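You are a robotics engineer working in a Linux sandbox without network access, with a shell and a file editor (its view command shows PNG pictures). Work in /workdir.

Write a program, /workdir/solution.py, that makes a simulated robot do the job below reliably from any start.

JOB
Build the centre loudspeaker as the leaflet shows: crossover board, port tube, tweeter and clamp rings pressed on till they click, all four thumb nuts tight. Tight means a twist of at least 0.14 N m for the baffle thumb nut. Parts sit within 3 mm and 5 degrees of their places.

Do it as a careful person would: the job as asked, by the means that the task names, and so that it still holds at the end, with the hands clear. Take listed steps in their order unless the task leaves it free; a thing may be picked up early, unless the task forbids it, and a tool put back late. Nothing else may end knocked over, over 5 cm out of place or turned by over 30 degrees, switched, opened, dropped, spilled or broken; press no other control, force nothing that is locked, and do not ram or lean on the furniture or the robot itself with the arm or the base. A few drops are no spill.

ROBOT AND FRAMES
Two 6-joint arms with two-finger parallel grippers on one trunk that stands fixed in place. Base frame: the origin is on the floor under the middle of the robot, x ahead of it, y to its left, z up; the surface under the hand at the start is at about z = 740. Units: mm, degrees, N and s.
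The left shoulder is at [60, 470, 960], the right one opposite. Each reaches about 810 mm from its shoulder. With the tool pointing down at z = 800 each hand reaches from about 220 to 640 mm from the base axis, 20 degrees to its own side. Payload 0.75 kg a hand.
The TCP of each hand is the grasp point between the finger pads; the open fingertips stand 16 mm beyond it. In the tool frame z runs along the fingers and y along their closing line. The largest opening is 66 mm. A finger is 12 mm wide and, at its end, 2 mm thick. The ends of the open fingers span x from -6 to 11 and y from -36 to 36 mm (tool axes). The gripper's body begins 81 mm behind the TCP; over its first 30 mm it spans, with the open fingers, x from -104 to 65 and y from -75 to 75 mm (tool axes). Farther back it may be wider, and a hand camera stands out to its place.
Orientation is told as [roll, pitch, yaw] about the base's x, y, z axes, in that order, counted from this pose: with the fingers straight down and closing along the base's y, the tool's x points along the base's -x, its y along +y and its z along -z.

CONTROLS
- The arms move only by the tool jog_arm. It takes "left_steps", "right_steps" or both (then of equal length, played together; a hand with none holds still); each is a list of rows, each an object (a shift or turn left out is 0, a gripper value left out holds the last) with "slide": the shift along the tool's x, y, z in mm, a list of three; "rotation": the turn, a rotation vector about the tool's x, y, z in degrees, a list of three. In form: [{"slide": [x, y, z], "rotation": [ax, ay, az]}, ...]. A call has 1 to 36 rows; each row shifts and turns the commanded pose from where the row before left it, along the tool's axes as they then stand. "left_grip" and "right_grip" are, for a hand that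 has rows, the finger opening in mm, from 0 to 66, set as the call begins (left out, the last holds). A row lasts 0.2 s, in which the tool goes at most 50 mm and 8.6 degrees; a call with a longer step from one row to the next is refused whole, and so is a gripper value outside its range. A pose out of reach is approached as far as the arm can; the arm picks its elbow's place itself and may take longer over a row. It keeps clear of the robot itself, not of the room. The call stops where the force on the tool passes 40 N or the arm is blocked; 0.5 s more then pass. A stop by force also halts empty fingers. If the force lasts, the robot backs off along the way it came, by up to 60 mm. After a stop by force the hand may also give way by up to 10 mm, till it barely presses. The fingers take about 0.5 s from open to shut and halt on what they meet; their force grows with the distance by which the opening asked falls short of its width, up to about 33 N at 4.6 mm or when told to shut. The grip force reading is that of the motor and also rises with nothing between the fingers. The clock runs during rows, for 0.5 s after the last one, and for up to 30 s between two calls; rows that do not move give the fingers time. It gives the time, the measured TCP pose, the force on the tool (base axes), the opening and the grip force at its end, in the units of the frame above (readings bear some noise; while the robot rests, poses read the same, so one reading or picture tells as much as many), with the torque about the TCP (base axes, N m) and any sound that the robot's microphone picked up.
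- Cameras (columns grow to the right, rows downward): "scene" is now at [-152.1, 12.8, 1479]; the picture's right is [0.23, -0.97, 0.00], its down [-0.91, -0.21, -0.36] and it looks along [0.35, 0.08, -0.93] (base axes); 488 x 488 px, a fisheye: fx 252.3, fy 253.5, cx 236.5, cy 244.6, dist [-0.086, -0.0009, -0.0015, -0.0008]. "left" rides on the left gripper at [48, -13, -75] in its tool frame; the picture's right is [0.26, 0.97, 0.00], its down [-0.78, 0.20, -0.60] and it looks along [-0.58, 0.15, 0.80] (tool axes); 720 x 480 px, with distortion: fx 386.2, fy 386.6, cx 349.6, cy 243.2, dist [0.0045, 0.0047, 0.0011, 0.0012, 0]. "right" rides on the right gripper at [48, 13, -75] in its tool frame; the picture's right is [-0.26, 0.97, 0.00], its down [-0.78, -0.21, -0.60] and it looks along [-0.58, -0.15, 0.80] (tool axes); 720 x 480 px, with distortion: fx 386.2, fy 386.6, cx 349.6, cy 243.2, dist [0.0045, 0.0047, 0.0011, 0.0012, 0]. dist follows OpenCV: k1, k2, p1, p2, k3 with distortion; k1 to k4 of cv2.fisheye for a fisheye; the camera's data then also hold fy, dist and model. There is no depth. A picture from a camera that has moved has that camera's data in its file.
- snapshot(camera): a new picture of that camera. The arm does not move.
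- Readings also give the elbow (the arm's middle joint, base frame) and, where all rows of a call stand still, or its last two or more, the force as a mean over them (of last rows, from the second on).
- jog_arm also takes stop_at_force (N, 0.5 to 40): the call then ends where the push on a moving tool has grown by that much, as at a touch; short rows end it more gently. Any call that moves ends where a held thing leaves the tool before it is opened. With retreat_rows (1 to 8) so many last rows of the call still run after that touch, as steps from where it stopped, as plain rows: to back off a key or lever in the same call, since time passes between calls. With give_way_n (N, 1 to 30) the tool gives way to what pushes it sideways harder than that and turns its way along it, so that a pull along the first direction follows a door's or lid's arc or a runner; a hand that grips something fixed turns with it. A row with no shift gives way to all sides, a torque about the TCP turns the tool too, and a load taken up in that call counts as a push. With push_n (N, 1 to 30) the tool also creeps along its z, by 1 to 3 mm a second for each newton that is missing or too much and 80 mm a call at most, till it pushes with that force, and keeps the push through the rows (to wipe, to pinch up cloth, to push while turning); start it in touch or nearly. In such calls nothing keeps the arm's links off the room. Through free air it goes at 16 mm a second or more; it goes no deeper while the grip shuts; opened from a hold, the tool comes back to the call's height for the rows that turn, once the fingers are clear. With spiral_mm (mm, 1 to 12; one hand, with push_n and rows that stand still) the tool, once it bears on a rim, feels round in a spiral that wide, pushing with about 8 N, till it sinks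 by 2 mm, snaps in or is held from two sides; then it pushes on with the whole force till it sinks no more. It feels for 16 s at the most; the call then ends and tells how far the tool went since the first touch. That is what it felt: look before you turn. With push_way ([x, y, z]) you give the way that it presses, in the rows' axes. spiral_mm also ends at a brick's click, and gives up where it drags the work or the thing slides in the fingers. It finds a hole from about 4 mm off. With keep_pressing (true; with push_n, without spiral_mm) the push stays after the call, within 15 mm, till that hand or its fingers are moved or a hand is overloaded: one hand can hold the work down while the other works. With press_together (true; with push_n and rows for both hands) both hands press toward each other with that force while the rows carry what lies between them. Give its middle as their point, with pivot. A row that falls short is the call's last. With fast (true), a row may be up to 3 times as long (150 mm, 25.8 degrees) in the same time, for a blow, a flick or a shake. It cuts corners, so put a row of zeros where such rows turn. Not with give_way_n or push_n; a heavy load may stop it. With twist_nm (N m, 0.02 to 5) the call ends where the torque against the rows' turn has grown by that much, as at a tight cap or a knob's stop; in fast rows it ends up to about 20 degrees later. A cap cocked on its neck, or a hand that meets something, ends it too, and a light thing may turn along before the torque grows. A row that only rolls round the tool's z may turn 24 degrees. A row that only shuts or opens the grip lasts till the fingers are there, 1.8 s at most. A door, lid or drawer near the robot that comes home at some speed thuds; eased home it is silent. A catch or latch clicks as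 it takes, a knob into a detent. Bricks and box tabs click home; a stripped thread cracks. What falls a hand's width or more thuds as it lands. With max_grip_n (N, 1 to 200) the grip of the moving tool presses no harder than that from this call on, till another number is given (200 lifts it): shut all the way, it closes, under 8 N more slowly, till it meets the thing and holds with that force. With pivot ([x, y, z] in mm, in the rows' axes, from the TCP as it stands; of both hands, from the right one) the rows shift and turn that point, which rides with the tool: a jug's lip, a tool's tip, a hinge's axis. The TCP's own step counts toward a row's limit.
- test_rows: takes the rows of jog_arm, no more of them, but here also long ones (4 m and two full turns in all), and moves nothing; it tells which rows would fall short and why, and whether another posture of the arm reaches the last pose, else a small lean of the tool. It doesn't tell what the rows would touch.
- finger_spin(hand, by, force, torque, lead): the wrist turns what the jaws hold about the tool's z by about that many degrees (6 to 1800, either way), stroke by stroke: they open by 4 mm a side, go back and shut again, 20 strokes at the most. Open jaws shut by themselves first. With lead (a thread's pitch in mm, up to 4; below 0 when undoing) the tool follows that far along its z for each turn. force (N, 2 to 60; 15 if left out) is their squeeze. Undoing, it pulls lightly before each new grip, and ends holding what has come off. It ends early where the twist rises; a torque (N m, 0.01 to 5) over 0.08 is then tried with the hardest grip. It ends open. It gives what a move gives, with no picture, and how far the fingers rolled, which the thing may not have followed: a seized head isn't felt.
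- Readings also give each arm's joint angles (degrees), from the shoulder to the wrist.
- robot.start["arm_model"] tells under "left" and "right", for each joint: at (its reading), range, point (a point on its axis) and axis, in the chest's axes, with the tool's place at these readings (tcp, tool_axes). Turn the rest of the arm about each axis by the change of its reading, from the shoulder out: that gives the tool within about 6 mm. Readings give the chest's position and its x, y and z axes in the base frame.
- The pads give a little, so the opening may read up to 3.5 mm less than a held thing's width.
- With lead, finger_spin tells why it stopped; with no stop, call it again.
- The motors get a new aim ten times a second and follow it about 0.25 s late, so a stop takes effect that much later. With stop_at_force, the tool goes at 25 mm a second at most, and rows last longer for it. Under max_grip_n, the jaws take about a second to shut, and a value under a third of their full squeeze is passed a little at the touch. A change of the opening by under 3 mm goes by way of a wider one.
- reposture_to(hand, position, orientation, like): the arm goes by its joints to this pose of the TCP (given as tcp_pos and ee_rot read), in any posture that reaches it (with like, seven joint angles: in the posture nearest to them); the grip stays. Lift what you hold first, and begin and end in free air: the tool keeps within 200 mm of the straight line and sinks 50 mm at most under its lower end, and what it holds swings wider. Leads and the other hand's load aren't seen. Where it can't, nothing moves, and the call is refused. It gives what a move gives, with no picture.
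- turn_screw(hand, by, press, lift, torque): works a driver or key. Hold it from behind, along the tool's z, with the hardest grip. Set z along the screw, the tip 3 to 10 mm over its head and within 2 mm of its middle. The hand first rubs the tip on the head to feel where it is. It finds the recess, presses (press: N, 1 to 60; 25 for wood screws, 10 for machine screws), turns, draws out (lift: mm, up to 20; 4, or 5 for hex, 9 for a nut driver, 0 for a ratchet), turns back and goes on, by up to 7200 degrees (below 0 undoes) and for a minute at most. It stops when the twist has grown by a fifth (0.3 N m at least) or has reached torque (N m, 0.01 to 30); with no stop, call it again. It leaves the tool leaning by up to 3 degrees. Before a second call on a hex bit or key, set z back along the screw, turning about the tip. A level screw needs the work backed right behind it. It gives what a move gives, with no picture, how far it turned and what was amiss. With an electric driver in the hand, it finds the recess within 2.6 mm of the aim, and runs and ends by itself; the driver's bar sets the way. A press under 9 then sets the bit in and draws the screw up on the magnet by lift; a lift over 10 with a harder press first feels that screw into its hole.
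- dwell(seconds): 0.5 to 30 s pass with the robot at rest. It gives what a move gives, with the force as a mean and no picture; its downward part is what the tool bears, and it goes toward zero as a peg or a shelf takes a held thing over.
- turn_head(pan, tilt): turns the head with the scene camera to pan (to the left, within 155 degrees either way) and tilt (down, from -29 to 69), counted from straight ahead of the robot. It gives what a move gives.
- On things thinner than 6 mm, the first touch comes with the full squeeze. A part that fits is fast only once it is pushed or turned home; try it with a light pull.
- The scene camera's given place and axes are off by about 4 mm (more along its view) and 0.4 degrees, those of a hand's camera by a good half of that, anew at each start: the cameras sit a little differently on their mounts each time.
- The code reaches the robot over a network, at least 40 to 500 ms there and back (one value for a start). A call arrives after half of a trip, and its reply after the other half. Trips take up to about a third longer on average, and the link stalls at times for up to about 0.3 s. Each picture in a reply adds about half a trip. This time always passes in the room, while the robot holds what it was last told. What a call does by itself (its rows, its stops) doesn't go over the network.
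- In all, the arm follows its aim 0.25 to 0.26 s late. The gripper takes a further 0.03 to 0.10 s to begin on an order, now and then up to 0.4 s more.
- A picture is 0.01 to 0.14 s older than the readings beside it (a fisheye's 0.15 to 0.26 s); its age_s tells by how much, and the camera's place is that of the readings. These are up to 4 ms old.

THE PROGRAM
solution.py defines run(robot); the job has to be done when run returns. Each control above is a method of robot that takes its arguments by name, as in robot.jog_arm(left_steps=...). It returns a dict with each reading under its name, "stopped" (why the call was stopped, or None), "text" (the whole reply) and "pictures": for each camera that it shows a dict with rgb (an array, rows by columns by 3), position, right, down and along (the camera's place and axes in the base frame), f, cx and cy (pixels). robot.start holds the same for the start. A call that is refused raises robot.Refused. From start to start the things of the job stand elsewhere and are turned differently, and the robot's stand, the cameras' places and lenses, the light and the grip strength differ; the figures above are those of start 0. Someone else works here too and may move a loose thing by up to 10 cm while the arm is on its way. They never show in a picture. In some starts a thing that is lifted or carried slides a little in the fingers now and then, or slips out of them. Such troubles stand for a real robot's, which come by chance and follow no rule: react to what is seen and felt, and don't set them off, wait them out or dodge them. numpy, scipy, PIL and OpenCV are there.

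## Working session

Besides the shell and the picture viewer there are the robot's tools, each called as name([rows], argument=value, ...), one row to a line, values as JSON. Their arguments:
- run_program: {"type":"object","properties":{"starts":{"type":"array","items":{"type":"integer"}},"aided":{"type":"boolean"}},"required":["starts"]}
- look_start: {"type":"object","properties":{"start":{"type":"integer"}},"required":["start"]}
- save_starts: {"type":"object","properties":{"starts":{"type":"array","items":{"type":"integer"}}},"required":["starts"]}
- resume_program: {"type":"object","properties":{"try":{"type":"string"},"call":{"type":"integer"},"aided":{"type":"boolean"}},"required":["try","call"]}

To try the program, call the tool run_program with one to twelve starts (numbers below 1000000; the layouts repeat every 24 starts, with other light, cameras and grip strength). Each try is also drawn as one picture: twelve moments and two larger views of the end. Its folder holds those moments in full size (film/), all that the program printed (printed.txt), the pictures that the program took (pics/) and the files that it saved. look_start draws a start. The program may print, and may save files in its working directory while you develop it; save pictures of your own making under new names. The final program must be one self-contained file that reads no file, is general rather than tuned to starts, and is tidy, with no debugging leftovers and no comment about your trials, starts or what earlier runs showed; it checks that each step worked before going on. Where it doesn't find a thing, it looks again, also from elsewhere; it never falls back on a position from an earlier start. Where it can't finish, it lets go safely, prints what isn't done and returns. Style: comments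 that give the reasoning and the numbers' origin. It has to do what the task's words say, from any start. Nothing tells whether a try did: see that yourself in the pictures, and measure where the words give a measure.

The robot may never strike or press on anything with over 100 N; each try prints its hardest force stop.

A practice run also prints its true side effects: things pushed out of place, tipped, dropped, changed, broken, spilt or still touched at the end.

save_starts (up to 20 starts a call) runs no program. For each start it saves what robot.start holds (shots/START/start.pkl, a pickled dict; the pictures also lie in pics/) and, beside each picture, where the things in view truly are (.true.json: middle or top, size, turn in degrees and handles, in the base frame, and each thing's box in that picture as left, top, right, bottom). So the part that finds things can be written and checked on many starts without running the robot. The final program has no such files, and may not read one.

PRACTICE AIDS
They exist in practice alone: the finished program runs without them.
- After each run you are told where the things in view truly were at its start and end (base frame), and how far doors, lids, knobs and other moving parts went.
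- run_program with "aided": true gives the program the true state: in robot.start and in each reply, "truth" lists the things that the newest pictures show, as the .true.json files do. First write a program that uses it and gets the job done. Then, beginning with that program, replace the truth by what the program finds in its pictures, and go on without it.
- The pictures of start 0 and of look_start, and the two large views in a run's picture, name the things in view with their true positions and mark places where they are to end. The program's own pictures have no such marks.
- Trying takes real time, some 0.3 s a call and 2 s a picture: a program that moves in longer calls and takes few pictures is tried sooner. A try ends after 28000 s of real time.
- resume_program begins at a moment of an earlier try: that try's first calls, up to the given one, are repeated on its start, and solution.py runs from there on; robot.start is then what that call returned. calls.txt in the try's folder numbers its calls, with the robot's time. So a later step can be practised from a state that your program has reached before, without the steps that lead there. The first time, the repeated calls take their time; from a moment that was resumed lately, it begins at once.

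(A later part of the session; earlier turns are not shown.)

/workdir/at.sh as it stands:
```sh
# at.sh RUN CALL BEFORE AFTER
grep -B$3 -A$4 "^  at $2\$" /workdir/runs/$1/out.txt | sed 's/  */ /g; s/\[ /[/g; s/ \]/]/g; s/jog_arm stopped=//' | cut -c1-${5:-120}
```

```bash
cd /workdir && cat src/m_cabinet.py src/o_steps.py src/z_run.py
```

```text
# ----------------------------------------------------------------------------
# Drawing the cabinet near. The nuts can only be spun with the hand upright,
# and the cabinet often stands too far back for that.
# ----------------------------------------------------------------------------

UPRIGHT_REACH = 560.0  # from the shoulder, seen from above, at the studs' height
FOOTPRINT = np.array([(x, y, 0) for x in span(-145, 145, 37) for y in (-55, 55)]
                     + [(x, y, 0) for x in (-145, 145) for y in (-27, 0, 27)], float)


def outline_shape(margin, height):
    """A box over the cabinet's outline, with a margin all round."""
    shape = Shape()
    shape.box((-157 - margin, 145 + margin), (-55 - margin, 55 + margin), (0, height))
    return shape


def slide_length(change):
    """How far the cabinet's ends go in a change of its place."""
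    return norm(change[..., :2]) + 145 * np.abs(np.radians(wrap(change[..., 2])))


class Workplace(Handling):
    def move_cabinet(self, pose):
        """Note a new pose of the cabinet, and so of all that is fitted to it."""
        self.cabinet.pose = pose
        for part in self.world.fitted():
            part.pose = pose @ part.seat

    def find_cabinet(self, view, aside=1.5):
        """Bring the cabinet's pose up to date; None if too little of it shows."""
        shape, members, fits = Shape(2.0), self.world.fitted(BAFFLE), []
        shape.add(CLOSED_CABINET if members else CABINET)
        # From near by, the parts in the baffle are most of what shows.
        for part in self.world.fitted():
            if part.kind in (TWEETER, TUBE, WOOFER, RING):
                shape.add(part.kind.shape, part.seat[:3, 3])
                members.append(part)
        for spread, few in ((aside, 35), (4 * aside, 60)):
            fit = view.locate(shape, levelled(self.cabinet.pose, TABLE),
                              (spread, spread, 0.4, 0.1, 0.1, spread / 3),
                              self.world.cover(self.cabinet, *members))
            print('  cab %.2f' % fit.share, fit.count, difference(fit.pose, self.cabinet.pose)[[0, 1, 2, 5]].round(1))  #DBG
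            if fit.good(max(0.95 - fit.count / 150, 0.5), few):  # few edges must match better
                self.move_cabinet(fit.pose)
                return fit
            fits.append(fit)
        if fits[0].tried > 60 and fits[0].share < 0.3:
            raise Lost(self.cabinet, "is no longer where it stood")
        return None

    def find_again(self, thing):
        """As for small parts, but the cabinet and the baffle are sought from the head."""
        def from_head(shape, z):
            region = place_of(thing.pose)[:, None] + np.outer((120, 120, 40), (-1, 1))
            fit = self.head_view().scan(shape, z, *region)
            return self.head_error @ fit.pose if fit.good(0.4) else thing.pose

        if thing is self.cabinet:
            self.move_cabinet(from_head(
                CLOSED_CABINET if self.world.fitted(BAFFLE) else rim_shape(), TABLE))
            self.measure_cabinet(1)
        elif thing.kind is BAFFLE:
            for pose in (from_head(thing.shape, TABLE + BAR_TOP), thing.origin, thing.pose):
                thing.pose = pose
                fit = fit_in_all(self.look_closely(thing.middle, 200, 3), thing.shape, pose,
                                 (6, 6, 4, 2, 2, 3))
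                print('  baffle %.2f' % fit.share, fit.count, difference(fit.pose, thing.origin).round(1))  #DBG
                if fit.good(0.66):
                    thing.pose = fit.pose
                    return
            raise Lost(thing, "is not to be seen")
        else:
            super().find_again(thing)

    def strain(self, places):
        """A cost of how hard the job is to reach with the cabinet at places."""
        def cost(distance, limit):
            return ((np.maximum(distance - limit + 45, 0) / 30) ** 2
                    + np.maximum(distance - limit, 0)).sum(-1)

        # The hand may lean a little for all but the nuts. The baffle and the
        # brace have to go in by the hand that takes them from their tray.
        own = distances(self.world.parts(BAFFLE)[0].middle).argmin()
        return (cost(distances(placed(places, STUDS)).min(0), UPRIGHT_REACH)
                + cost(distances(placed(places, [(-75, 0), (-6, 0)]))[own],
                       UPRIGHT_REACH + 25)
                + cost(distances(placed(places, [(-35, 0), (26, 0), (95, 0)])).min(0),
                       UPRIGHT_REACH + 20))

    def room_round(self, places, fixed):
        """How far the cabinet would be from some things and the bench's edge."""
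        points = placed(places, FOOTPRINT)
        return np.min([thing.outside(points) for thing in fixed]
                      + [self.world.inboard(points) + 8], axis=(0, 2))

    def in_the_way(self, places, parts):
        """For each place, which of some parts the cabinet would come too near."""
        places = np.vstack([place_of(self.cabinet.pose), places])
        points = placed(places, grid(span(-152, 140, 25), span(-50, 50, 25)))
        room = np.array([norm((points - part.middle)[..., :2]).min(1)
                         - norm(part.shape.samples[:, :2]).max()
                         for part in parts]).reshape(-1, len(places)).T
        return room[1:] < np.minimum(room[0] - 2, 20)

    def plan_slide(self, movable):
        """The places through which to slide the cabinet to the best one."""
        fixed = [thing for thing in self.world.things if thing is not self.cabinet
                 and thing not in movable and thing.seat is None]
        start = place_of(self.cabinet.pose)
        places = start + grid(np.arange(-300, 31, 6), np.arange(-200, 201, 8),
                              np.arange(-120, 121, 6))
        least = min(12.0, self.room_round(start[None], fixed)[0] - 1)
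        room = batched(lambda some: self.room_round(some, fixed), places)
        places, room = places[room >= least], room[room >= least]
        costs = (batched(self.strain, places) + np.abs(places - start)[:, 2] / 20
                 + np.minimum(slide_length(places - start) / 20, 2)
                 + np.maximum(12 - room, 0) / 4)
        order = np.argsort(costs)[:600]
        places, costs = places[order], costs[order]
        costs += 0.7 * np.any([self.in_the_way(start + share * (places - start), movable)
                               for share in (0.33, 0.67, 1)], axis=0).sum(1)
        for goal in places[np.argsort(costs)]:
            count = int(slide_length(goal - start) // 10) + 1
            shares = np.linspace(0, 1, count + 1)[:, None]
            for bulge in sorted(grid((0, 25, 50), span(-60, 60, 15), [0]), key=norm):
                path = start + shares * (goal - start) + np.sin(np.pi * shares) * bulge
                if self.room_round(path, fixed).min() >= least - 3:
                    return path
        return start[None]

    def wall_grasp(self, path):
        """A grasp on a wall, and through how many of the places it can go."""
        way = apply(inv(pose_of(path[0])), pose_of(path[min(8, len(path) - 1)])[:3, 3])
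        walls = [(x, y, 0) for x in (-108, -45, -20, 0, 25, 50, 75, 100) for y in (-50.6, 50.6)]
        walls += [(x, 0, 90) for x in (-140.7, 140.7)]
        closed, height = self.world.fitted(BAFFLE), RIM - 16
        if closed:
            walls, height = [(*BAFFLE.grip[:2], 90)], RIM + BAFFLE.grip[2]
        options = []
        for arm, (x, y, yaw), turn, lean in itertools.product(
                self.arms, walls, (0, 180), (0, 12, -12, 24, -24, 34)):
            grasp = shift(x, y, height) @ rz(yaw + turn) @ ry(lean) @ DOWN @ shift(*-TIP)
            tools = list(itertools.takewhile(
                lambda tool: arm.reaches(tool, -8),
                (pose_of(place) @ grasp for place in path)))
            if len(tools) > 1:
                # The fingers bear least twist on the line of the pull.
                twist = abs(np.cross((x, y, 0), unit(way))[2]) + 0.3 * np.hypot(x, y)
                options.append((twist / 25 + abs(lean) / 15 + 8 * (1 - len(tools) / len(path))
                                + max(map(arm.effort, tools)) / 2, arm, tools))
        for _, arm, tools in sorted(options, key=lambda option: option[0]):
            if min(self.world.clearance(arm.points(tool, 36, 8.0), (self.cabinet, *closed))
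                   for tool in tools) > 0:
                return arm, tools[0], len(tools)
        raise Trouble("no hand gets hold of the cabinet")

    def slide(self, path):
        """Grip a wall and slide the cabinet along as much of a path as can be."""
        arm, tool, count = self.wall_grasp(path)
        hold = inv(tool) @ pose_of(path[0])
        self.use(arm).travel(arm.backed(tool, 45), grip=36)
        self.find_cabinet(arm.look())
        arm.creep(self.cabinet.pose @ inv(hold), (20, 5, 0), -tool[:3, 2])
        arm.grip(0)
        self.views = []
        try:
            for places in np.array_split(path[1:count], count // 5 + 1):
                hold = inv(arm.pose()) @ self.cabinet.pose
                reply = arm.glide(pose_of(places[-1]) @ inv(hold), 5, touching=True, rest=1)
                self.cabinet.pose = levelled(arm.pose() @ hold, TABLE)
                if not self.find_cabinet(arm.look(), 4) or reply["stopped"]:
                    break
        finally:
            arm.ease()
            self.let_go(arm, 36, 45)

    def measure_cabinet(self, views=2):
        """Find the cabinet afresh with both hands, which refines their calibration."""
        landmark = None
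        for arm in sorted(self.arms, key=lambda arm: arm is not self.busy):
            poses = self.cabinet_vantages(arm)
            for n in self.dice.permutation(len(poses))[:views]:
                self.use(arm).travel(poses[n], grip=OPEN)
                view = arm.look()
                fit = self.find_cabinet(view, 3)
                if fit:
                    if landmark is None:
                        landmark = self.calibration.new_landmark(levelled(fit.pose, TABLE))
                    self.calibration.add(landmark, view, fit)
        if landmark is None:
            raise Trouble("the cabinet is not where it should be")

    def clear_way(self, path, parts):
        """Carry parts out of the cabinet's way; returns those that stay in it."""
        arrived = Thing("cabinet", outline_shape(12, STUD_TOP), pose_of(path[-1]))
        way = [Thing("way", outline_shape(0, 1), pose_of(place)) for place in path[::-3]]

        def still_free(part, pose):
            """Whether a hand could take a part at a pose with the cabinet beside it."""
            if arrived.outside(pose[:3, 3]) > 70:
                return True
            with self.world.supposing([arrived], [self.cabinet]):
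                return bool(grasps(self.arms, part, pose, ROOM_TO_TAKE))

        waiting = [part for part, hit in zip(parts, self.in_the_way(path[1:], parts).any(0))
                   if hit or not still_free(part, part.pose)]
        with self.world.supposing(way):
            for _ in range(2):
                for part in sorted(waiting, key=lambda part: -part.kind.size):
                    seats = placed(path[-1:], [seat[:2, 3] for seat in part.kind.seats])[0]
                    seat = seats[norm(seats - part.middle).argmin()]
                    if self.move_aside(part, near(list(SIDES)[distances(seat).argmin()]),
                                       functools.partial(still_free, part)):
                        waiting.remove(part)
        return waiting

    def draw_near(self):
        """Clear the way and slide the cabinet to where all of it is in reach."""
        movable = [part for part in self.world.loose() if part.kind not in (BAFFLE, BRACE)]
        while True:
            path = self.plan_slide(movable)
            self.station = path[-1]
            if slide_length(path[-1] - path[0]) < 1:
                return
            stuck = self.clear_way(path, movable)
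            if not stuck:
                break
            movable = [part for part in movable if part not in stuck]
        # Someone may have put a part up to 100 mm nearer to the way meanwhile.
        way = placed(path, FOOTPRINT)
        self.recheck([part for part in movable
                      if norm((way - part.middle)[..., :2]).min() < 100 + part.kind.size / 2])
        for _ in range(5):
            path = path[slide_length(path - place_of(self.cabinet.pose)).argmin():]
            if len(path) < 2:
                break
            path[0] = place_of(self.cabinet.pose)
            self.slide(path)
        self.measure_cabinet()

    def keep_station(self):
        """Slide the cabinet back if the work on the nuts has pushed it off its place."""
        if (self.world.fitted(BAFFLE) and not self.world.fitted(TWEETER)
                and slide_length(place_of(self.cabinet.pose) - self.station) > 25):
            self.draw_near()


# ----------------------------------------------------------------------------
# The whole job.
# ----------------------------------------------------------------------------


def persist(job, step, *arguments, tries=9):
    """Carry out a step, putting right what goes wrong and trying again."""
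    trouble, job.world.tried = None, []
    for _ in range(tries):
        try:
            if isinstance(trouble, Lost):
                job.find_again(trouble.part)
            job.free_hands()
            return step(*arguments)
        except Trouble as error:
            trouble = error
            print(f"Trying again: {trouble}.")
            print('  at', N())  #DBG
    raise Stuck(trouble)


def prepare(job):
    """Get to know the bench, and set the cabinet within reach."""
    for step in (job.find_large_things, job.calibrate, job.find_parts, job.draw_near):
        persist(job, step)
        checkpoint(job, step.__name__);step == job.find_parts and report(job)  #DBG


def build(job, steps):
    """Work through a list of steps, striking off each one that is done."""
    while steps:
        kind = steps[0][0];print('STEP', kind.name, N())  #DBG
        persist(job, job.fit, *steps[0])
        del steps[0]
        rel(job, kind.name.split()[-1] if kind is not BAFFLE else 'front');checkpoint(job, kind.name.split()[-1] + str(len(job.world.fitted(kind))))  #DBG


def run(robot):
    job = Job(robot)
    steps = [(kind, seat) for kind in KINDS for seat in kind.seats]
    try:
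        prepare(job)
        build(job, steps)
        print("The loudspeaker is built.")
    except (Stuck, robot.Refused) as error:
        print(f"Stopped: {error}. Not done: {', '.join(kind.name for kind, _ in steps)}.")
    with contextlib.suppress(Trouble, robot.Refused):
        job.free_hands()
    with contextlib.suppress(Trouble, robot.Refused):
        job.use(None)
```

```bash
cd /workdir && sed -n '/STEP clamp ring 1377/,$p' runs/027_start30/out.txt | sed 's/  */ /g' | cut -c1-150 | tail -50; echo ------; sh at.sh 027_start46 1080 14 25
```

```text
STEP clamp ring 1377
carry clamp ring [ 721. -296. 746.] 0 -> [520. 44. 740.] 0 1377
 watch 0.89 159 [-0.6 -1.7 1. -0. ] 1379
 watch 0.92 165 [-0.3 0.1 0.5 -0. ] 1382
 pick clamp ring right lean 44 gap 66.0 miss [ 0.4 -0.5 -0.3] 1386
 hold 0.17 0.61 95 gap 59.1 [-1.1 0. -0.3 -0.1 0.3 0.1] 1389
 hold 0.57 0.57 89 gap 59.1 1391
 watch 1.00 167 [ 0.4 2.3 0.1 -0. ] 1399
 watch 0.99 166 [-0. 0. 0.1 0. ] 1402
 pick clamp ring left lean 20 gap 66.0 miss [-1.5 0.6 -0.5] 1406
 hold 0.93 0.95 140 gap 58.3 [ 0.1 -0. -0. 0.2 -0.8 0.1] 1409
 hold 0.91 0.92 136 gap 58.3 [-0.1 0. -0. 0.2 -0.5 0.1] 1411
 cab 0.78 368 [-0.4 0.5 -0.3 -0.2]
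 hold 0.89 0.89 132 gap 58.3 1413
 cab 0.74 254 [ 0.1 -0.2 -0.3 -0.1]
 over 4 [-0.2 -0.5 12.7 0.1 0. -0. ]
 lower 2 [-1. -1. 7.3 0.1 0.3 -0.4] [ 8. -8. 15.] 1416
 [1417] jog_arm stopped=stopped in row 2 (left hand): it sank and bears again, or is held from two sides; the commanded pose is now th heard=snap
 feel [-0.1 0.5 -0.6 -0.6 0.1 0.2] [-1. 2. 2.] 1417
 [1418] jog_arm stopped=None heard=pop
 cab 0.93 195 [-0. 0.4 0.4 0.1]
 seen 1.00 167 [-0.2 0.1 -0.5 0. 0. 0. ] 1421
 [1426] jog_arm stopped=None heard=snap
 touch [ 0.3 -1.1 -0.4] [ 4. -3. 10.] 1426
 cab 0.93 212 [ 0.2 -0.1 0.1 -0. ]
 seen 1.00 167 [-0.2 0.2 0.2 -0. 0.1 0. ] 1429
 TRUE ring [([-46.0, -0.4, 90.0], [84.0, 96.0], 0, -33), ([74.1, -1.2, 90.0], [84.0, 96.0], 0, -169)]
== checkpoint ring2 call 1429 real 2341
DONE
END calls 1430 MB 311 real 2343 cpu 172
------
STEP tweeter 1058
 watch 0.87 124 [-0. -0.8 -0.2 0.] 1060
 watch 0.82 117 [0.2 0.2 0.3 -0.] 1063
 pick tweeter right lean 0 gap 60.6 miss [-0.2 -0.1 0.1] 1067
 hold 0.76 0.90 112 gap 38.4 [1. -0.1 -1.3 0.2 1. -0.] 1070
 hold 0.84 0.83 103 gap 38.4 [0. 0.2 -0.1 -0.2 -0.2 0.] 1072
 cab 0.86 91 [0.7 0.5 -0.3 -0.3]
 hold 0.84 0.84 104 gap 38.4 1074
 cab 0.85 83 [0.1 0.2 0. -0.]
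 over 4 [-0.4 -0.4 19. -0.3 0.2 -0.]
 lower 4.5 [0.6 0.2 10.8 -0.1 -0. -0.1] [2. 3. 12.] 1077
 hold 0.27 0.85 99 gap 38.4 [-2. -0.1 -1.4 0.1 -9.2 0.] 1080
 cab 0.88 91 [0.9 1.6 -0.1 -0.]
Trying again: the tweeter has turned too far in the fingers.
 at 1080
 hold 0.79 0.79 93 gap 38.4 1082
 watch 0.94 134 [-0.4 0.9 -0.4 0.] 1089
 watch 0.83 118 [-0. -0.1 0.2 0.] 1092
 pick tweeter right lean 0 gap 60.6 miss [1. 0. 0.6] 1096
 hold 0.23 0.78 97 gap 38.6 [-0.2 0.1 -0.9 0. 0.7 0.] 1099
 hold 0.85 0.86 107 gap 38.6 [0.1 -0.1 -0.1 0.2 0.3 -0.] 1101
 cab 0.96 135 [-0.2 -0.3 0.4 -0.]
 hold 0.85 0.85 106 gap 38.6 1103
 cab 0.96 139 [0.1 -0. 0.2 0.]
 over 3 [-0.5 -0.4 18.3 -0.1 0.1 0.]
 lower 4.5 [0. 0.3 4.9 0.1 -0. 0.1] [2. 3. 7.] 1107
 cab 0.94 165 [0.2 0.1 -0.2 -0.]
 seen 0.95 112 [-0.5 -0.2 -0.4 0. -0.1 -0.] 1111
 [1116] None heard=snap
 touch [0.5 -0.1 -0.1] [-2. -6. 8.] 1116
 cab 0.95 165 [0. -0.1 0. -0.]
 seen 0.97 111 [-0.3 0.1 -0.8 0. -0.2 -0.] 1119
 TRUE tweeter [([14.0, -0.3, 81.0], [68.0, 93.0], 0, 123)]
== checkpoint tweeter1 call 1119 real 2048
STEP port tube 1119
carry port tube [444. -312. 773.] 0 -> [298. 4. 824.] 0 1119
 watch 0.00 0 [0. 0. 0. 0.] 1121
Trying again: the port tube is no longer where it lay.
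 at 1121
carry port tube [495. -326. 773.] 0 -> [298. 4. 824.] 0 1129
```

```bash
cd /workdir && cat src/n_job.py
```

```text
# ----------------------------------------------------------------------------
# Fitting the parts.
# ----------------------------------------------------------------------------

# Where to try for a hole, in turn. The parts have about 1 mm of play.
PROBES = [(0, 0, 0)] * 2 + around(1.2, 0, 90) + around(2.2, 0)
THREAD = 6.0  # how far above its seat a nut meets the thread, whose pitch is 1 mm


def drop(kind):
    """How far a part goes into the baffle by itself, the fingertips staying over it."""
    tips = kind.seats[0][2, 3] + kind.grip[2]
    return FRONT + 3 - tips if kind in (TWEETER, TUBE, WOOFER) else 0.0


class Fitting(Workplace):
    def leaves(self, part, seat):
        """The grasps that can bring a part to a seat."""
        # The fingers thicken upward, so next to a wall a pad must go in aslant.
        # Its low edge then comes down 3.5 mm short of the rib on that side.
        slants = (10, -10, 13, -13, 16, -16, 19, -19) if part.kind is PAD else (0,)
        spared = drop(part.kind)
        for slant in slants:
            pose = self.cabinet.pose @ seat @ motion(
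                np.r_[-2 * np.sign(slant), 0, abs(slant) / 3 + spared, 0, slant, 0], 3.3 * EZ)
            found = grasps(self.arms, part, pose, ROOM_TO_LEAVE, LEANS[:7])
            if found:
                break
        return {key: grasp._replace(tool=shift(z=-spared) @ grasp.tool)
                for key, grasp in found.items()}

    def choose(self, kind, seat):
        """A part for a seat, and the grasps to take it and to leave it there.

        Parts that no one hand can both take and leave are first moved.
        """
        for attempt in range(9):
            parts = self.world.loose(kind)
            if not parts:
                self.find_parts()
                parts = self.world.loose(kind)
            if not parts:
                raise Stuck(f"a {kind.name} is nowhere to be seen")
            parts = list(filter(self.in_cabinet, parts)) or parts
            leaves = self.leaves(parts[0], seat)
            if not leaves:
                raise Stuck(f"no hand reaches the place of the {kind.name}")
            # A hand at the end of its reach cannot make good a slip, so such
            # grasps are kept for when moving the part has not helped.
            best = min(leaves.values(), key=lambda grasp: grasp.cost)
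            leaves = {key: grasp for key, grasp in leaves.items()
                      if grasp.cost < best.cost + 5 + attempt ** 2}

            def pair(part, pose):
                return best_pair(grasps(self.arms, part, pose, ROOM_TO_TAKE, LEANS[:7]), leaves)

            def within_reach(part, pose):
                return grasps({leave.arm for leave in leaves.values()}, part, pose, ROOM_TO_TAKE)

            pairs = [(part, pair(part, part.pose)) for part in parts if part.upright]
            pairs = [(part, *both) for part, both in pairs if both]
            if pairs:
                return min(pairs, key=lambda found: found[1].cost + found[2].cost)
            wish = near(best.arm.side)
            parts.sort(key=lambda part: tilt_of(part.pose) + wish(part.middle[None])[0])
            remedies = (lambda part: self.move_aside(part, wish, functools.partial(pair, part)),
                        lambda part: not within_reach(part, part.pose) and self.move_aside(
                            part, wish, functools.partial(within_reach, part)),
                        self.unblock, lambda part: self.move_aside(part, wish),
                        self.rake, self.fetch)
            if not any(remedy(part) for remedy in remedies for part in parts) and attempt > 3:
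                break
        raise Stuck(f"no hand gets the {kind.name} to its place")

    def over(self, arm, seat, height=0.0):
        """The tool's pose that holds its load at a height over a seat."""
        return shift(z=height) @ self.cabinet.pose @ seat @ inv(arm.hold)

    def offset(self, arm, seat):
        """The step from a seat to the load, in the cabinet's axes."""
        return difference(inv(self.cabinet.pose) @ arm.pose() @ arm.hold, seat)

    def look_at_both(self, arm, seat, fresh=False):
        """Measure the load and the cabinet, and see that they can be brought together."""
        part = arm.load
        self.find_cabinet(self.check_hold(arm, fresh))
        tool = self.over(arm, seat, 7)
        if (not arm.reaches(tool, 10)
                or self.world.clearance(arm.points(tool, arm.gap), (part,)) < -2):
            raise Trouble(f"the {part.name} has turned too far in the fingers")

    def stage(self, arm, seat):
        """Bring the load over the cabinet, and measure how it is held."""
        kind = arm.load.kind
        height = max(kind.entry + 22, STUD_TOP + 15 - seat[2, 3])
        # A little toward the camera, the dark hole is not behind the part's end.
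        arm.travel(arm.raised(self.over(arm, seat, height) @ shift(15 * (kind is TUBE)), 0))
        self.look_at_both(arm, seat, fresh=True)

    def line_up(self, arm, seat):
        """Bring the load to just over the rim of its seat."""
        entry = arm.load.kind.entry
        arm.glide(self.over(arm, seat, entry + 9), 5)
        self.look_at_both(arm, seat)
        for height in (6, 4, 3, 2.5, 2.5):
            arm.glide(self.over(arm, seat, entry + height))
            if height < 5 and norm(self.offset(arm, seat)[:2]) < 0.7:
                break
        print('  over', height, self.offset(arm, seat).round(1))  #DBG

    def lower(self, arm, seat, height):
        """Let the load down toward a height over its seat; how much higher it stays."""
        arm.glide(self.over(arm, seat, height), 3, push=0, rest=1)
        print('  lower', round(height, 1), self.offset(arm, seat).round(1), arm.force.round(), N())  #DBG
        return self.offset(arm, seat)[2] - height

    def descend(self, arm, seat):
        """Let the load down through the rim; False if it catches on the way."""
        kind = arm.load.kind
        rest = THREAD - 0.5 if kind is NUT else drop(kind)
        if kind in (BOARD, RING):
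            # These have least play, and sit firmly enough to be rubbed round.
            self.lower(arm, seat, kind.entry - 6)
            if self.offset(arm, seat)[2] > 0.6 * kind.entry and not arm.clicked:
                arm.jog([], rest=2, push_n=7, spiral_mm=3,
                        push_way=list(-forward(arm.side, arm.joints)[2, :3]))
                arm.relax()
                print('  feel', self.offset(arm, seat).round(1), arm.force.round(), N())  #DBG
            return arm.clicked or self.offset(arm, seat)[2] < 0.6 * kind.entry
        # The first steps are short, lest a part that has caught turn in the fingers.
        # Later on, rubbing alone holds it back by up to 4 mm.
        for depth, lag in ((7, 3.5), (13, 3.5), (27, 7), (42, 7), (57, 7)):
            height = kind.entry - depth
            if height > rest + 5 and self.lower(arm, seat, height) > lag:
                return False
        self.lower(arm, seat, rest - 1.5)
        if kind is NUT and self.offset(arm, seat)[2] < rest + 3:
            # It might as well have tipped and gone down beside the stud.
            self.look_at_both(arm, seat)
            print('  on stud', self.offset(arm, seat).round(1))  #DBG
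            if norm(self.offset(arm, seat)[:2]) > 4.5 or tilt_of(arm.load.pose) > 10:
                return False
        return arm.clicked or self.offset(arm, seat)[2] < rest + 3

    def touch(self, arm, part, gap, turn=0):
        """Set the fingertips on a part's top; how much higher it is than believed."""
        top = apply(part.pose, (*part.kind.grip[:2], part.kind.top))
        tool = levelled(part.pose) @ inv(arm.hold)
        tool = rz(turn * np.sign(arm.roll_left(-1) - arm.roll_left())) @ tool
        lowest = min(BLADE[:2, 0], key=lambda corner: tool[2, :3] @ corner)
        point = TIP + (lowest - TIP) * min((180 - tilt_of(tool)) / 10, 1)
        tool = shift(*top - apply(tool, point)) @ tool
        if norm(arm.miss(tool)[:2]) > 45:
            self.use(arm).travel(arm.backed(tool, 80))
        arm.glide(shift(z=20) @ tool, grip=gap)
        arm.creep(tool, (9, 5, 3))
        arm.glide(shift(z=-3) @ tool, 2, push=0, rest=1)
        print('  touch', (-arm.miss(tool)[:3]).round(1), arm.force.round(), N())  #DBG
        return -arm.miss(tool)[2]

    def bed_in(self, arm, pad, aim, gap):
        """Push a pad that was let go aslant up to its rib, till it feels flat."""
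        tool = self.over(arm, aim, 0.5)
        way = np.sign(aim[0, 2]) * self.cabinet.pose[:3, 0]
        for beyond in np.add((4.5, 7, 10), (gap - PAD.width) / 2):
            arm.glide(tool, 6)
            arm.creep(tool, (beyond - 2, beyond, beyond, 0), way)
            arm.glide(arm.backed(tool, 35), 6)
            # A pad that still lies on a rib is 5 mm higher under one finger.
            high = self.touch(arm, pad, 22) > 2
            arm.glide(arm.backed(tool, 35), 6)
            arm.glide(arm.backed(tool, 80), grip=gap)
            if not high:
                return
        raise Trouble("the felt pad does not lie flat")

    def press(self, arm, most):
        """Press straight down, ever harder, until it has clicked."""
        if not arm.clicked:
            for force in span(4, most, 4):
                reply = arm.follow([arm.joints], push=force, rest=2)
                print('  press', force, apply(inv(self.cabinet.pose) @ arm.pose(), TIP).round(1), arm.force.round(), arm.gap)  #DBG
                if arm.clicked or reply["stopped"]:
                    break
            arm.follow([arm.joints], push=0)
        return arm.clicked

    def press_home(self, arm, part):
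        """Press on the top of a part that lies in its seat until it clicks."""
        for turn in (0, 25, -25):
            self.touch(arm, part, 2 * part.kind.crown - 2, turn)
            self.press(arm, 18)
            arm.glide(arm.backed(arm.pose(), 35), 6)
            if arm.clicked:
                return
        raise Trouble(f"the {part.name} does not click")

    def inspect(self, arm, part, seat, proud=0.0):
        """See that a part that was let go lies in its seat, or up to proud above."""
        def views():
            yield arm.look()
            yield from self.look_closely(apply(part.pose, EZ * kind.top), min(kind.size, 90), 3)

        kind, best = part.kind, Fit(part.pose)
        part.seat, part.pose = None, self.cabinet.pose @ seat
        arm.grip(OPEN)
        for view in views():
            self.find_cabinet(view)
            part.pose = self.cabinet.pose @ seat
            for spread in ((1, 1.5, 1), (1.5, 5, 4), (5, 3, 3)):
                fit = view.locate(kind.shape, part.pose, leeway(kind, seat, *spread),
                                  self.world.cover(part, *self.world.things * (kind is BAFFLE)))
                miss = difference(inv(self.cabinet.pose) @ fit.pose, seat)
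                print('  seen %.2f' % fit.share, fit.count, miss.round(1), N())  #DBG
                # The task allows 3 mm and 5 degrees, and a seat leaves less play than
                # that. So a part that has missed it shows by lying high or aslant.
                if (fit.good(max(best.share - 0.05, 0.66), 12) and miss[2] < 2.2 + proud
                        and norm(miss[3:]) < 3.5 + proud and norm(miss[:2]) < 5):
                    part.pose = fit.pose if miss[2] > 2.2 else part.pose
                    return
                best = fit if fit.good(best.share, 12) else best
        if best.good(0.66, 12):
            part.pose = best.pose
            raise Trouble(f"the {part.name} did not go all the way in")
        if not (kind.crown and arm.clicked):  # the click is proof enough
            raise Lost(part, "is not to be seen in its place")

    def insert(self, kind, seat):
        """Take a part of a kind and put it into a seat; returns the part."""
        part, take, leave = self.choose(kind, seat)
        arm = self.use(take.arm)
        aim = inv(self.cabinet.pose) @ leave.tool @ inv(take.tool) @ part.pose
        if kind is BAFFLE:
            # Once it is in the hand, it hides the cabinet from that hand.
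            arm.travel(arm.raised(leave.tool, 60), grip=OPEN)
            self.find_cabinet(arm.look())
        self.pick(part, take)
        self.world.tried.append(leave.tool)
        arm.clicked = False
        for n, aside in enumerate(PROBES):
            if n % 4 == 0:
                self.stage(arm, aim)
            self.line_up(arm, shift(*aside) @ aim)
            if self.descend(arm, shift(*aside) @ aim):
                break
            arm.glide(shift(z=kind.entry + 4 - self.offset(arm, aim)[2]) @ arm.pose(), 4)
        else:
            raise Trouble(f"the {kind.name} does not go in")
        seat = seat @ rz(heading(aim[:, 1]) - 90)
        self.let_go(arm, leave.gap,
                    0 if kind is PAD else max(45, STUD_TOP + 5 - seat[2, 3] - kind.grip[2]))
        part.pose = self.cabinet.pose @ seat
        if kind is PAD:
            self.bed_in(arm, part, aim, leave.gap)
        if kind.crown and not arm.clicked:
            self.inspect(arm, part, shift(z=0.7) @ seat, proud=8)
            self.press_home(arm, part)
        if kind is NUT:
            seat = shift(z=THREAD) @ seat
        self.inspect(arm, part, seat)
        part.seat = seat
        return part


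# ----------------------------------------------------------------------------
# Running the nuts down and tightening them.
# ----------------------------------------------------------------------------

ROUND_NUT = NUT.width + 12  # an opening with which the fingers turn clear of a nut


def tight(twists):
    """Whether some readings prove the 0.14 N m asked for.

    The wrist's friction adds up to 0.05 to each, and noise 0.04 to a few.
    """
    return sum(np.greater(twists, 0.23)) >= 2 or sum(np.greater(twists, 0.19)) >= 8


def slack(nut):
    """How far a nut on its stud still is from the baffle."""
    return max(nut.seat[2, 3] - FRONT, 0.0)


def free_run(nut):
    """By how many degrees a nut can surely be turned before it meets the baffle.

    Its height is seen to within a turn; its count of turns can only be too high.
    """
    return 360 * max(THREAD - 0.4 - nut.turns, slack(nut) - 1)


class Job(Fitting):
    def at_nut(self, arm, nut, height):
        """The upright tool, rolled as it is, its tips at a height over the baffle."""
        return (flat_pose(*apply(self.cabinet.pose, (*nut.seat[:2, 3], FRONT + height)),
                          heading((arm.pose() @ DOWN)[:, 0])) @ DOWN @ shift(*-TIP))

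    def find_nut(self, arm, nut):
        """See how high a nut is on its stud, and correct the cabinet's place by it."""
        view = arm.look()
        aside = 0.3 if self.find_cabinet(view) else 1.5
        for scale in (1, 3):
            fit = view.locate(NUT.shape, nut.pose,
                              leeway(NUT, nut.pose, scale * aside, scale / 2))
            miss = difference(fit.pose, nut.pose)
            print('  nut %.2f' % fit.share, fit.count, round(slack(nut), 1), miss[:3].round(1), N())  #DBG
            if fit.good(0.55, 15):
                nut.seat = shift(z=miss[2]) @ nut.seat
                self.move_cabinet(shift(*miss[:2]) @ self.cabinet.pose)
                return True
        return False

    def roll_back(self, arm, nut, angle, height):
        """Open the fingers, turn them back for a new stroke and set them round a nut."""
        arm.grip(ROUND_NUT)
        # The hand sinks a little as it rolls; its tips must not sweep the baffle.
        if arm.miss(self.at_nut(arm, nut, 4))[2] > 0:
            arm.glide(self.at_nut(arm, nut, 9))
        arm.roll(-angle)
        if not self.find_nut(arm, nut):
            raise Lost(self.cabinet, "has slid away")
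        if norm(arm.miss(self.at_nut(arm, nut, 0))[:2]) > 6:
            raise Trouble("the thumb nut is not between the fingers")
        tool = self.at_nut(arm, nut, height + 0.7 * slack(nut))
        for _ in range(3):
            if norm(arm.miss(tool)[:2]) > 0.9 or abs(arm.miss(tool)[2]) > 1.7:
                arm.glide(tool)

    def spin(self, arm, nut):
        """Give a free nut up to a turn.

        It must stop short of the baffle: pads that slip round a nut walk it
        out of the fingers, and the whole cabinet with it.
        """
        self.roll_back(arm, nut, arm.roll_left(-1), 6)
        # A squeeze of about 6 N turns a free nut, and lets it sink in the fingers.
        arm.grip(NUT.width - 2)
        room = arm.roll_left()
        arm.roll(np.clip(free_run(nut), 0, room), twist_nm=0.08)
        turns = (room - arm.roll_left()) / 360
        nut.turns += turns
        nut.seat = shift(z=-min(turns, slack(nut))) @ nut.seat
        self.move_cabinet(self.cabinet.pose)

    def tighten(self, arm, nut):
        """Turn a nut on with the full grip, feeling the twist after each step."""
        self.roll_back(arm, nut, 200 * (arm.roll_left() < 100), 3.5)
        arm.grip(0)
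        left, step = min(arm.roll_left(), 190), 7
        while left > 0 and not tight(nut.twists) and arm.gap > NUT.width - 3:
            arm.roll(step)
            nut.twists.append(arm.twist)
            left, step = left - step, 7
            # A weak grip rides over the knurl every 30 degrees. Short steps
            # catch the peaks of the twist; after two, it takes a new hold.
            if arm.twist > 0.13:
                left, step = min(left, 60), 3
        print('  twists', np.round(nut.twists[-24:], 2), arm.gap, N(), len(nut.twists))  #DBG
        arm.grip(ROUND_NUT)

    def screw_down(self, nut):
        """Run a nut down its stud and make it tight."""
        place = apply(nut.pose, EZ * 36)
        arm = self.use(self.arms[distances(place).argmin()])
        yaw = heading(place - shoulder(arm.side)) + self.dice.uniform(-90, 90) * (nut.turns > 0)
        arm.travel(flat_pose(*place, yaw) @ DOWN @ shift(z=-TIP[2]), grip=OPEN)
        if not self.find_nut(arm, nut):
            if nut.turns > 0:
                raise Lost(self.cabinet, "has slid away")
            seat = nut.seat
            self.inspect(arm, nut, seat, proud=THREAD)
            nut.seat = seat
            raise Trouble("the thumb nut is hard to make out")
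        arm.glide(self.at_nut(arm, nut, 24))
        for stroke in range(30):
            if free_run(nut) > 50 and stroke < 12 and nut.turns < THREAD + 3:
                self.spin(arm, nut)
            else:
                self.tighten(arm, nut)
            if tight(nut.twists):
                arm.glide(arm.backed(arm.pose(), 40), 6)
                arm.grip(OPEN)
                if self.find_nut(arm, nut) and slack(nut) < 2:
                    return
                nut.twists = []
                break
        raise Trouble("a thumb nut does not get tight")

    def fit(self, kind, seat):
        """Carry out one step of the leaflet, or go on with it."""
        self.keep_station()
        begun = [part for part in self.world.fitted(kind)
                 if norm((part.seat - seat)[:2, 3]) < 1]
        part = begun[0] if begun else self.insert(kind, seat)
        if kind is NUT:
            self.screw_down(part)
```

```bash
cd /workdir && cp -r src bak/src10 && cat ed.py && sh at.sh 027_start24 699 12 12; echo -----; sh at.sh 027_start25 537 12 10; echo ----; sh at.sh 027_start31 538 14 14
```

```text
def sub(f,a,b):
    import glob
    f=glob.glob('/workdir/src/'+f+'_*.py')[0] if len(f)==1 else f
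    s=open(f).read();assert s.count(a)==1,(f,s.count(a),a);open(f,'w').write(s.replace(a,b))
def cut(f,a,z,b):
    """replace from a up to (not including) z; z None: to the end"""
    import glob
    f=glob.glob('/workdir/src/'+f+'_*.py')[0] if len(f)==1 else f
    s=open(f).read();assert s.count(a)==1,(f,s.count(a),a);i=s.index(a);j=len(s) if z is None else s.index(z,i+1);open(f,'w').write(s[:i]+b+s[j:])
 nut 0.90 117 5.1 [-0.2 0.4 -0.] 649
 cab 0.78 77 [-0.4 -1.1 -0.1 -0.4]
 nut 0.91 118 4.2 [-0.2 0.5 -0.] 658
 cab 0.78 80 [0.7 0.5 -0. 0.1]
 nut 0.91 118 3.2 [-0.1 0.5 0.] 668
 cab 0.79 73 [0.4 0.1 -0.1 0.1]
 nut 0.89 116 2.3 [-0.2 0.5 0.] 678
 cab 0.77 75 [-1.1 -0.1 0.2 -0.5]
 nut 0.89 116 1.4 [-0.2 0.5 0.1] 689
 cab 0.85 106 [0.5 -0. 0.4 0.3]
 nut 0.93 121 0.6 [-0.4 0.3 -0.2] 699
Trying again: the thumb nut is not between the fingers.
 at 699
 cab 0.87 312 [0.2 0. -0.4 -0.]
 nut 0.91 118 0.4 [-0.4 0.4 0.2] 701
 cab 0.87 206 [0.4 -0.1 -0.2 0.]
 nut 0.84 109 0.6 [-0.3 0.3 0.] 705
 twists [0.04 0.05 0.01 0.03 0.06 0.04 0.07 0.08 0.03 0.06 0.03 0.02 0.01 0.05 0.03 0.05 0.07 0.06 0.04 0.04 0.08 0.07 0
 cab 0.85 207 [0.6 -0.7 0.1 -0.]
 nut 0.84 109 0.6 [-0.3 0.3 -0.3] 740
 twists [0.05 0.07 0.06 0.04 0.04 0.08 0.07 0.1 0.08 0.05 0.03 0.06 0.05 0.04 0.01 0.05 0.08 0.11 0.12 0.19 0.13 0.22 0.
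 cab 0.93 89 [-2.9 -1.4 0.3 -0.9]
 nut 0.82 107 0.3 [-0.5 0.2 -0.1] 763
 TRUE nut [([134.3, 42.9, 91.0], [84.0, 98.0], 0, -1), ([-134.3, -43.1, 91.0], [84.0, 98.0], 0, 152)]
== checkpoint nut2 call 763 real 1533
-----
 cab 0.76 13 [1.3 -0.7 -0.7 0.1]
 cab 0.76 13 [1.9 -0.7 -0.6 0.4]
 nut 0.88 114 2.3 [0.5 -0.7 -0.] 481
 cab 0.81 21 [1.3 -1.3 -0.6 0.1]
 cab 0.72 18 [2.3 -1.5 -0.4 0.5]
 nut 0.86 112 1.4 [0.5 -1.4 -0.1] 491
 cab 0.80 90 [0.7 -0.4 0.1 0.2]
 nut 0.88 115 0.4 [-0.3 0.2 -0.3] 500
 twists [0.01 0.01 0.02 0.02 0.02 -0.04 -0.05 -0.01 0.08 0.07 -0.03 0.08 -0. 0.07 0.08 -0.02 0. 0.11 0.09 0.13 0.11 0.1 
 cab 0.88 94 [-0.2 5.2 -0.2 -0.3]
 nut 0.85 99 0.1 [-0.2 0.6 -0.3] 537
Trying again: the thumb nut is not between the fingers.
 at 537
 cab 0.50 73 [1.1 -1.1 -0.1 -0.1]
 cab 0.51 75 [1.2 -1.2 -0.1 -0.]
 nut 0.78 102 0.0 [-0.5 0.4 -0.3] 539
 cab 0.93 51 [-0.1 -0.3 -0.2 0.2]
 nut 0.85 111 0.0 [-0.4 0.6 0.5] 543
 twists [0.09 0.13 0.11 0.1 0.02 0.1 0.05 0.1 0.16 0.03 0.07 0.13 0.17 0.21 0.21 0.19 0.18 0.21 0.2 0.14 0.14 0.1 0.08 0
 cab 0.78 58 [0. -0.1 0.4 -0.2]
 nut 0.93 121 0.0 [-0.2 0.7 -0.3] 568
 twists [0.11 0.1 0.02 0.1 0.05 0.1 0.16 0.03 0.07 0.13 0.17 0.21 0.21 0.19 0.18 0.21 0.2 0.14 0.14 0.1 0.08 0.2 0.25 0.
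 cab 0.87 107 [0. -0.9 0. -0.3]
----
 twists [-0.01 -0.02 -0.02 -0.04 -0. -0.02 -0.01 0.01 0.02 0.06 0.11 0.05 0.09 0.13 0.12 0.08 0.08 0.12 0.09 0.06 0.09 0
 cab 0.43 20 [1.3 1.9 -0. -0.3]
 cab 0.80 37 [2. 1.6 -0.4 -3.7]
 nut 0.32 36 0.4 [0.8 1.6 0.1] 489
 nut 0.82 105 0.4 [9.1 3.3 -0.1] 489
 twists [0.1 0.11 0.12 0.01 -0.03 -0.07 -0. 0.01 0.03 0.07 0.13 0.11 0.14 0.14 0.11 0.19 0.05 0.01 0.1 0.1 0.06 0.03 0.0
 cab 0.90 260 [-4.9 -1.9 0.1 -1.4]
 nut 0.88 114 0.2 [-0.5 0. -0.2] 518
 twists [0.14 0.11 0.19 0.05 0.01 0.1 0.1 0.06 0.03 0.04 0.14 0.12 0.07 0.05 0.02 0.15 0.14 0.18 0.13 0.26 -0.02 0.14 0.
 cab 0.04 2 [0.2 -0.2 -0.4 -0.]
 cab 0.88 53 [-11.1 17.8 -0.4 3.6]
 nut 0.12 15 0.0 [1.7 6.2 0.5] 538
 nut 0.45 20 0.0 [-18.1 6. 0.5] 538
Trying again: the cabinet has slid away.
 at 538
 cab 0.88 368 [0.5 -1.9 0.2 -0.1]
 cab 0.93 368 [0. 1.5 -0.1 -0.]
 recheck thumb nut 0.91 244
 cab 0.99 204 [-0.4 -0.9 0.2 0.1]
 cab 0.94 88 [1.6 0.2 0.4 0.3]
 cab 0.94 89 [0.2 -0.1 0.3 0.2]
 cab 0.84 288 [-0.3 -0.1 -0.3 -0.]
 cab 0.84 254 [0.1 -0.2 -0.1 -0.1]
 cab 0.91 362 [0.3 0.3 0.2 -0.1]
 cab 0.94 367 [-0. -0.3 0.1 0.2]
 cab 0.83 241 [0.2 0.4 0.2 -0.1]
 nut 0.82 107 0.0 [-0.5 -0. -0.5] 577
 cab 0.76 98 [0.5 0. -0.1 0.]
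 nut 0.84 109 0.0 [-0.4 0. -0.2] 581
```

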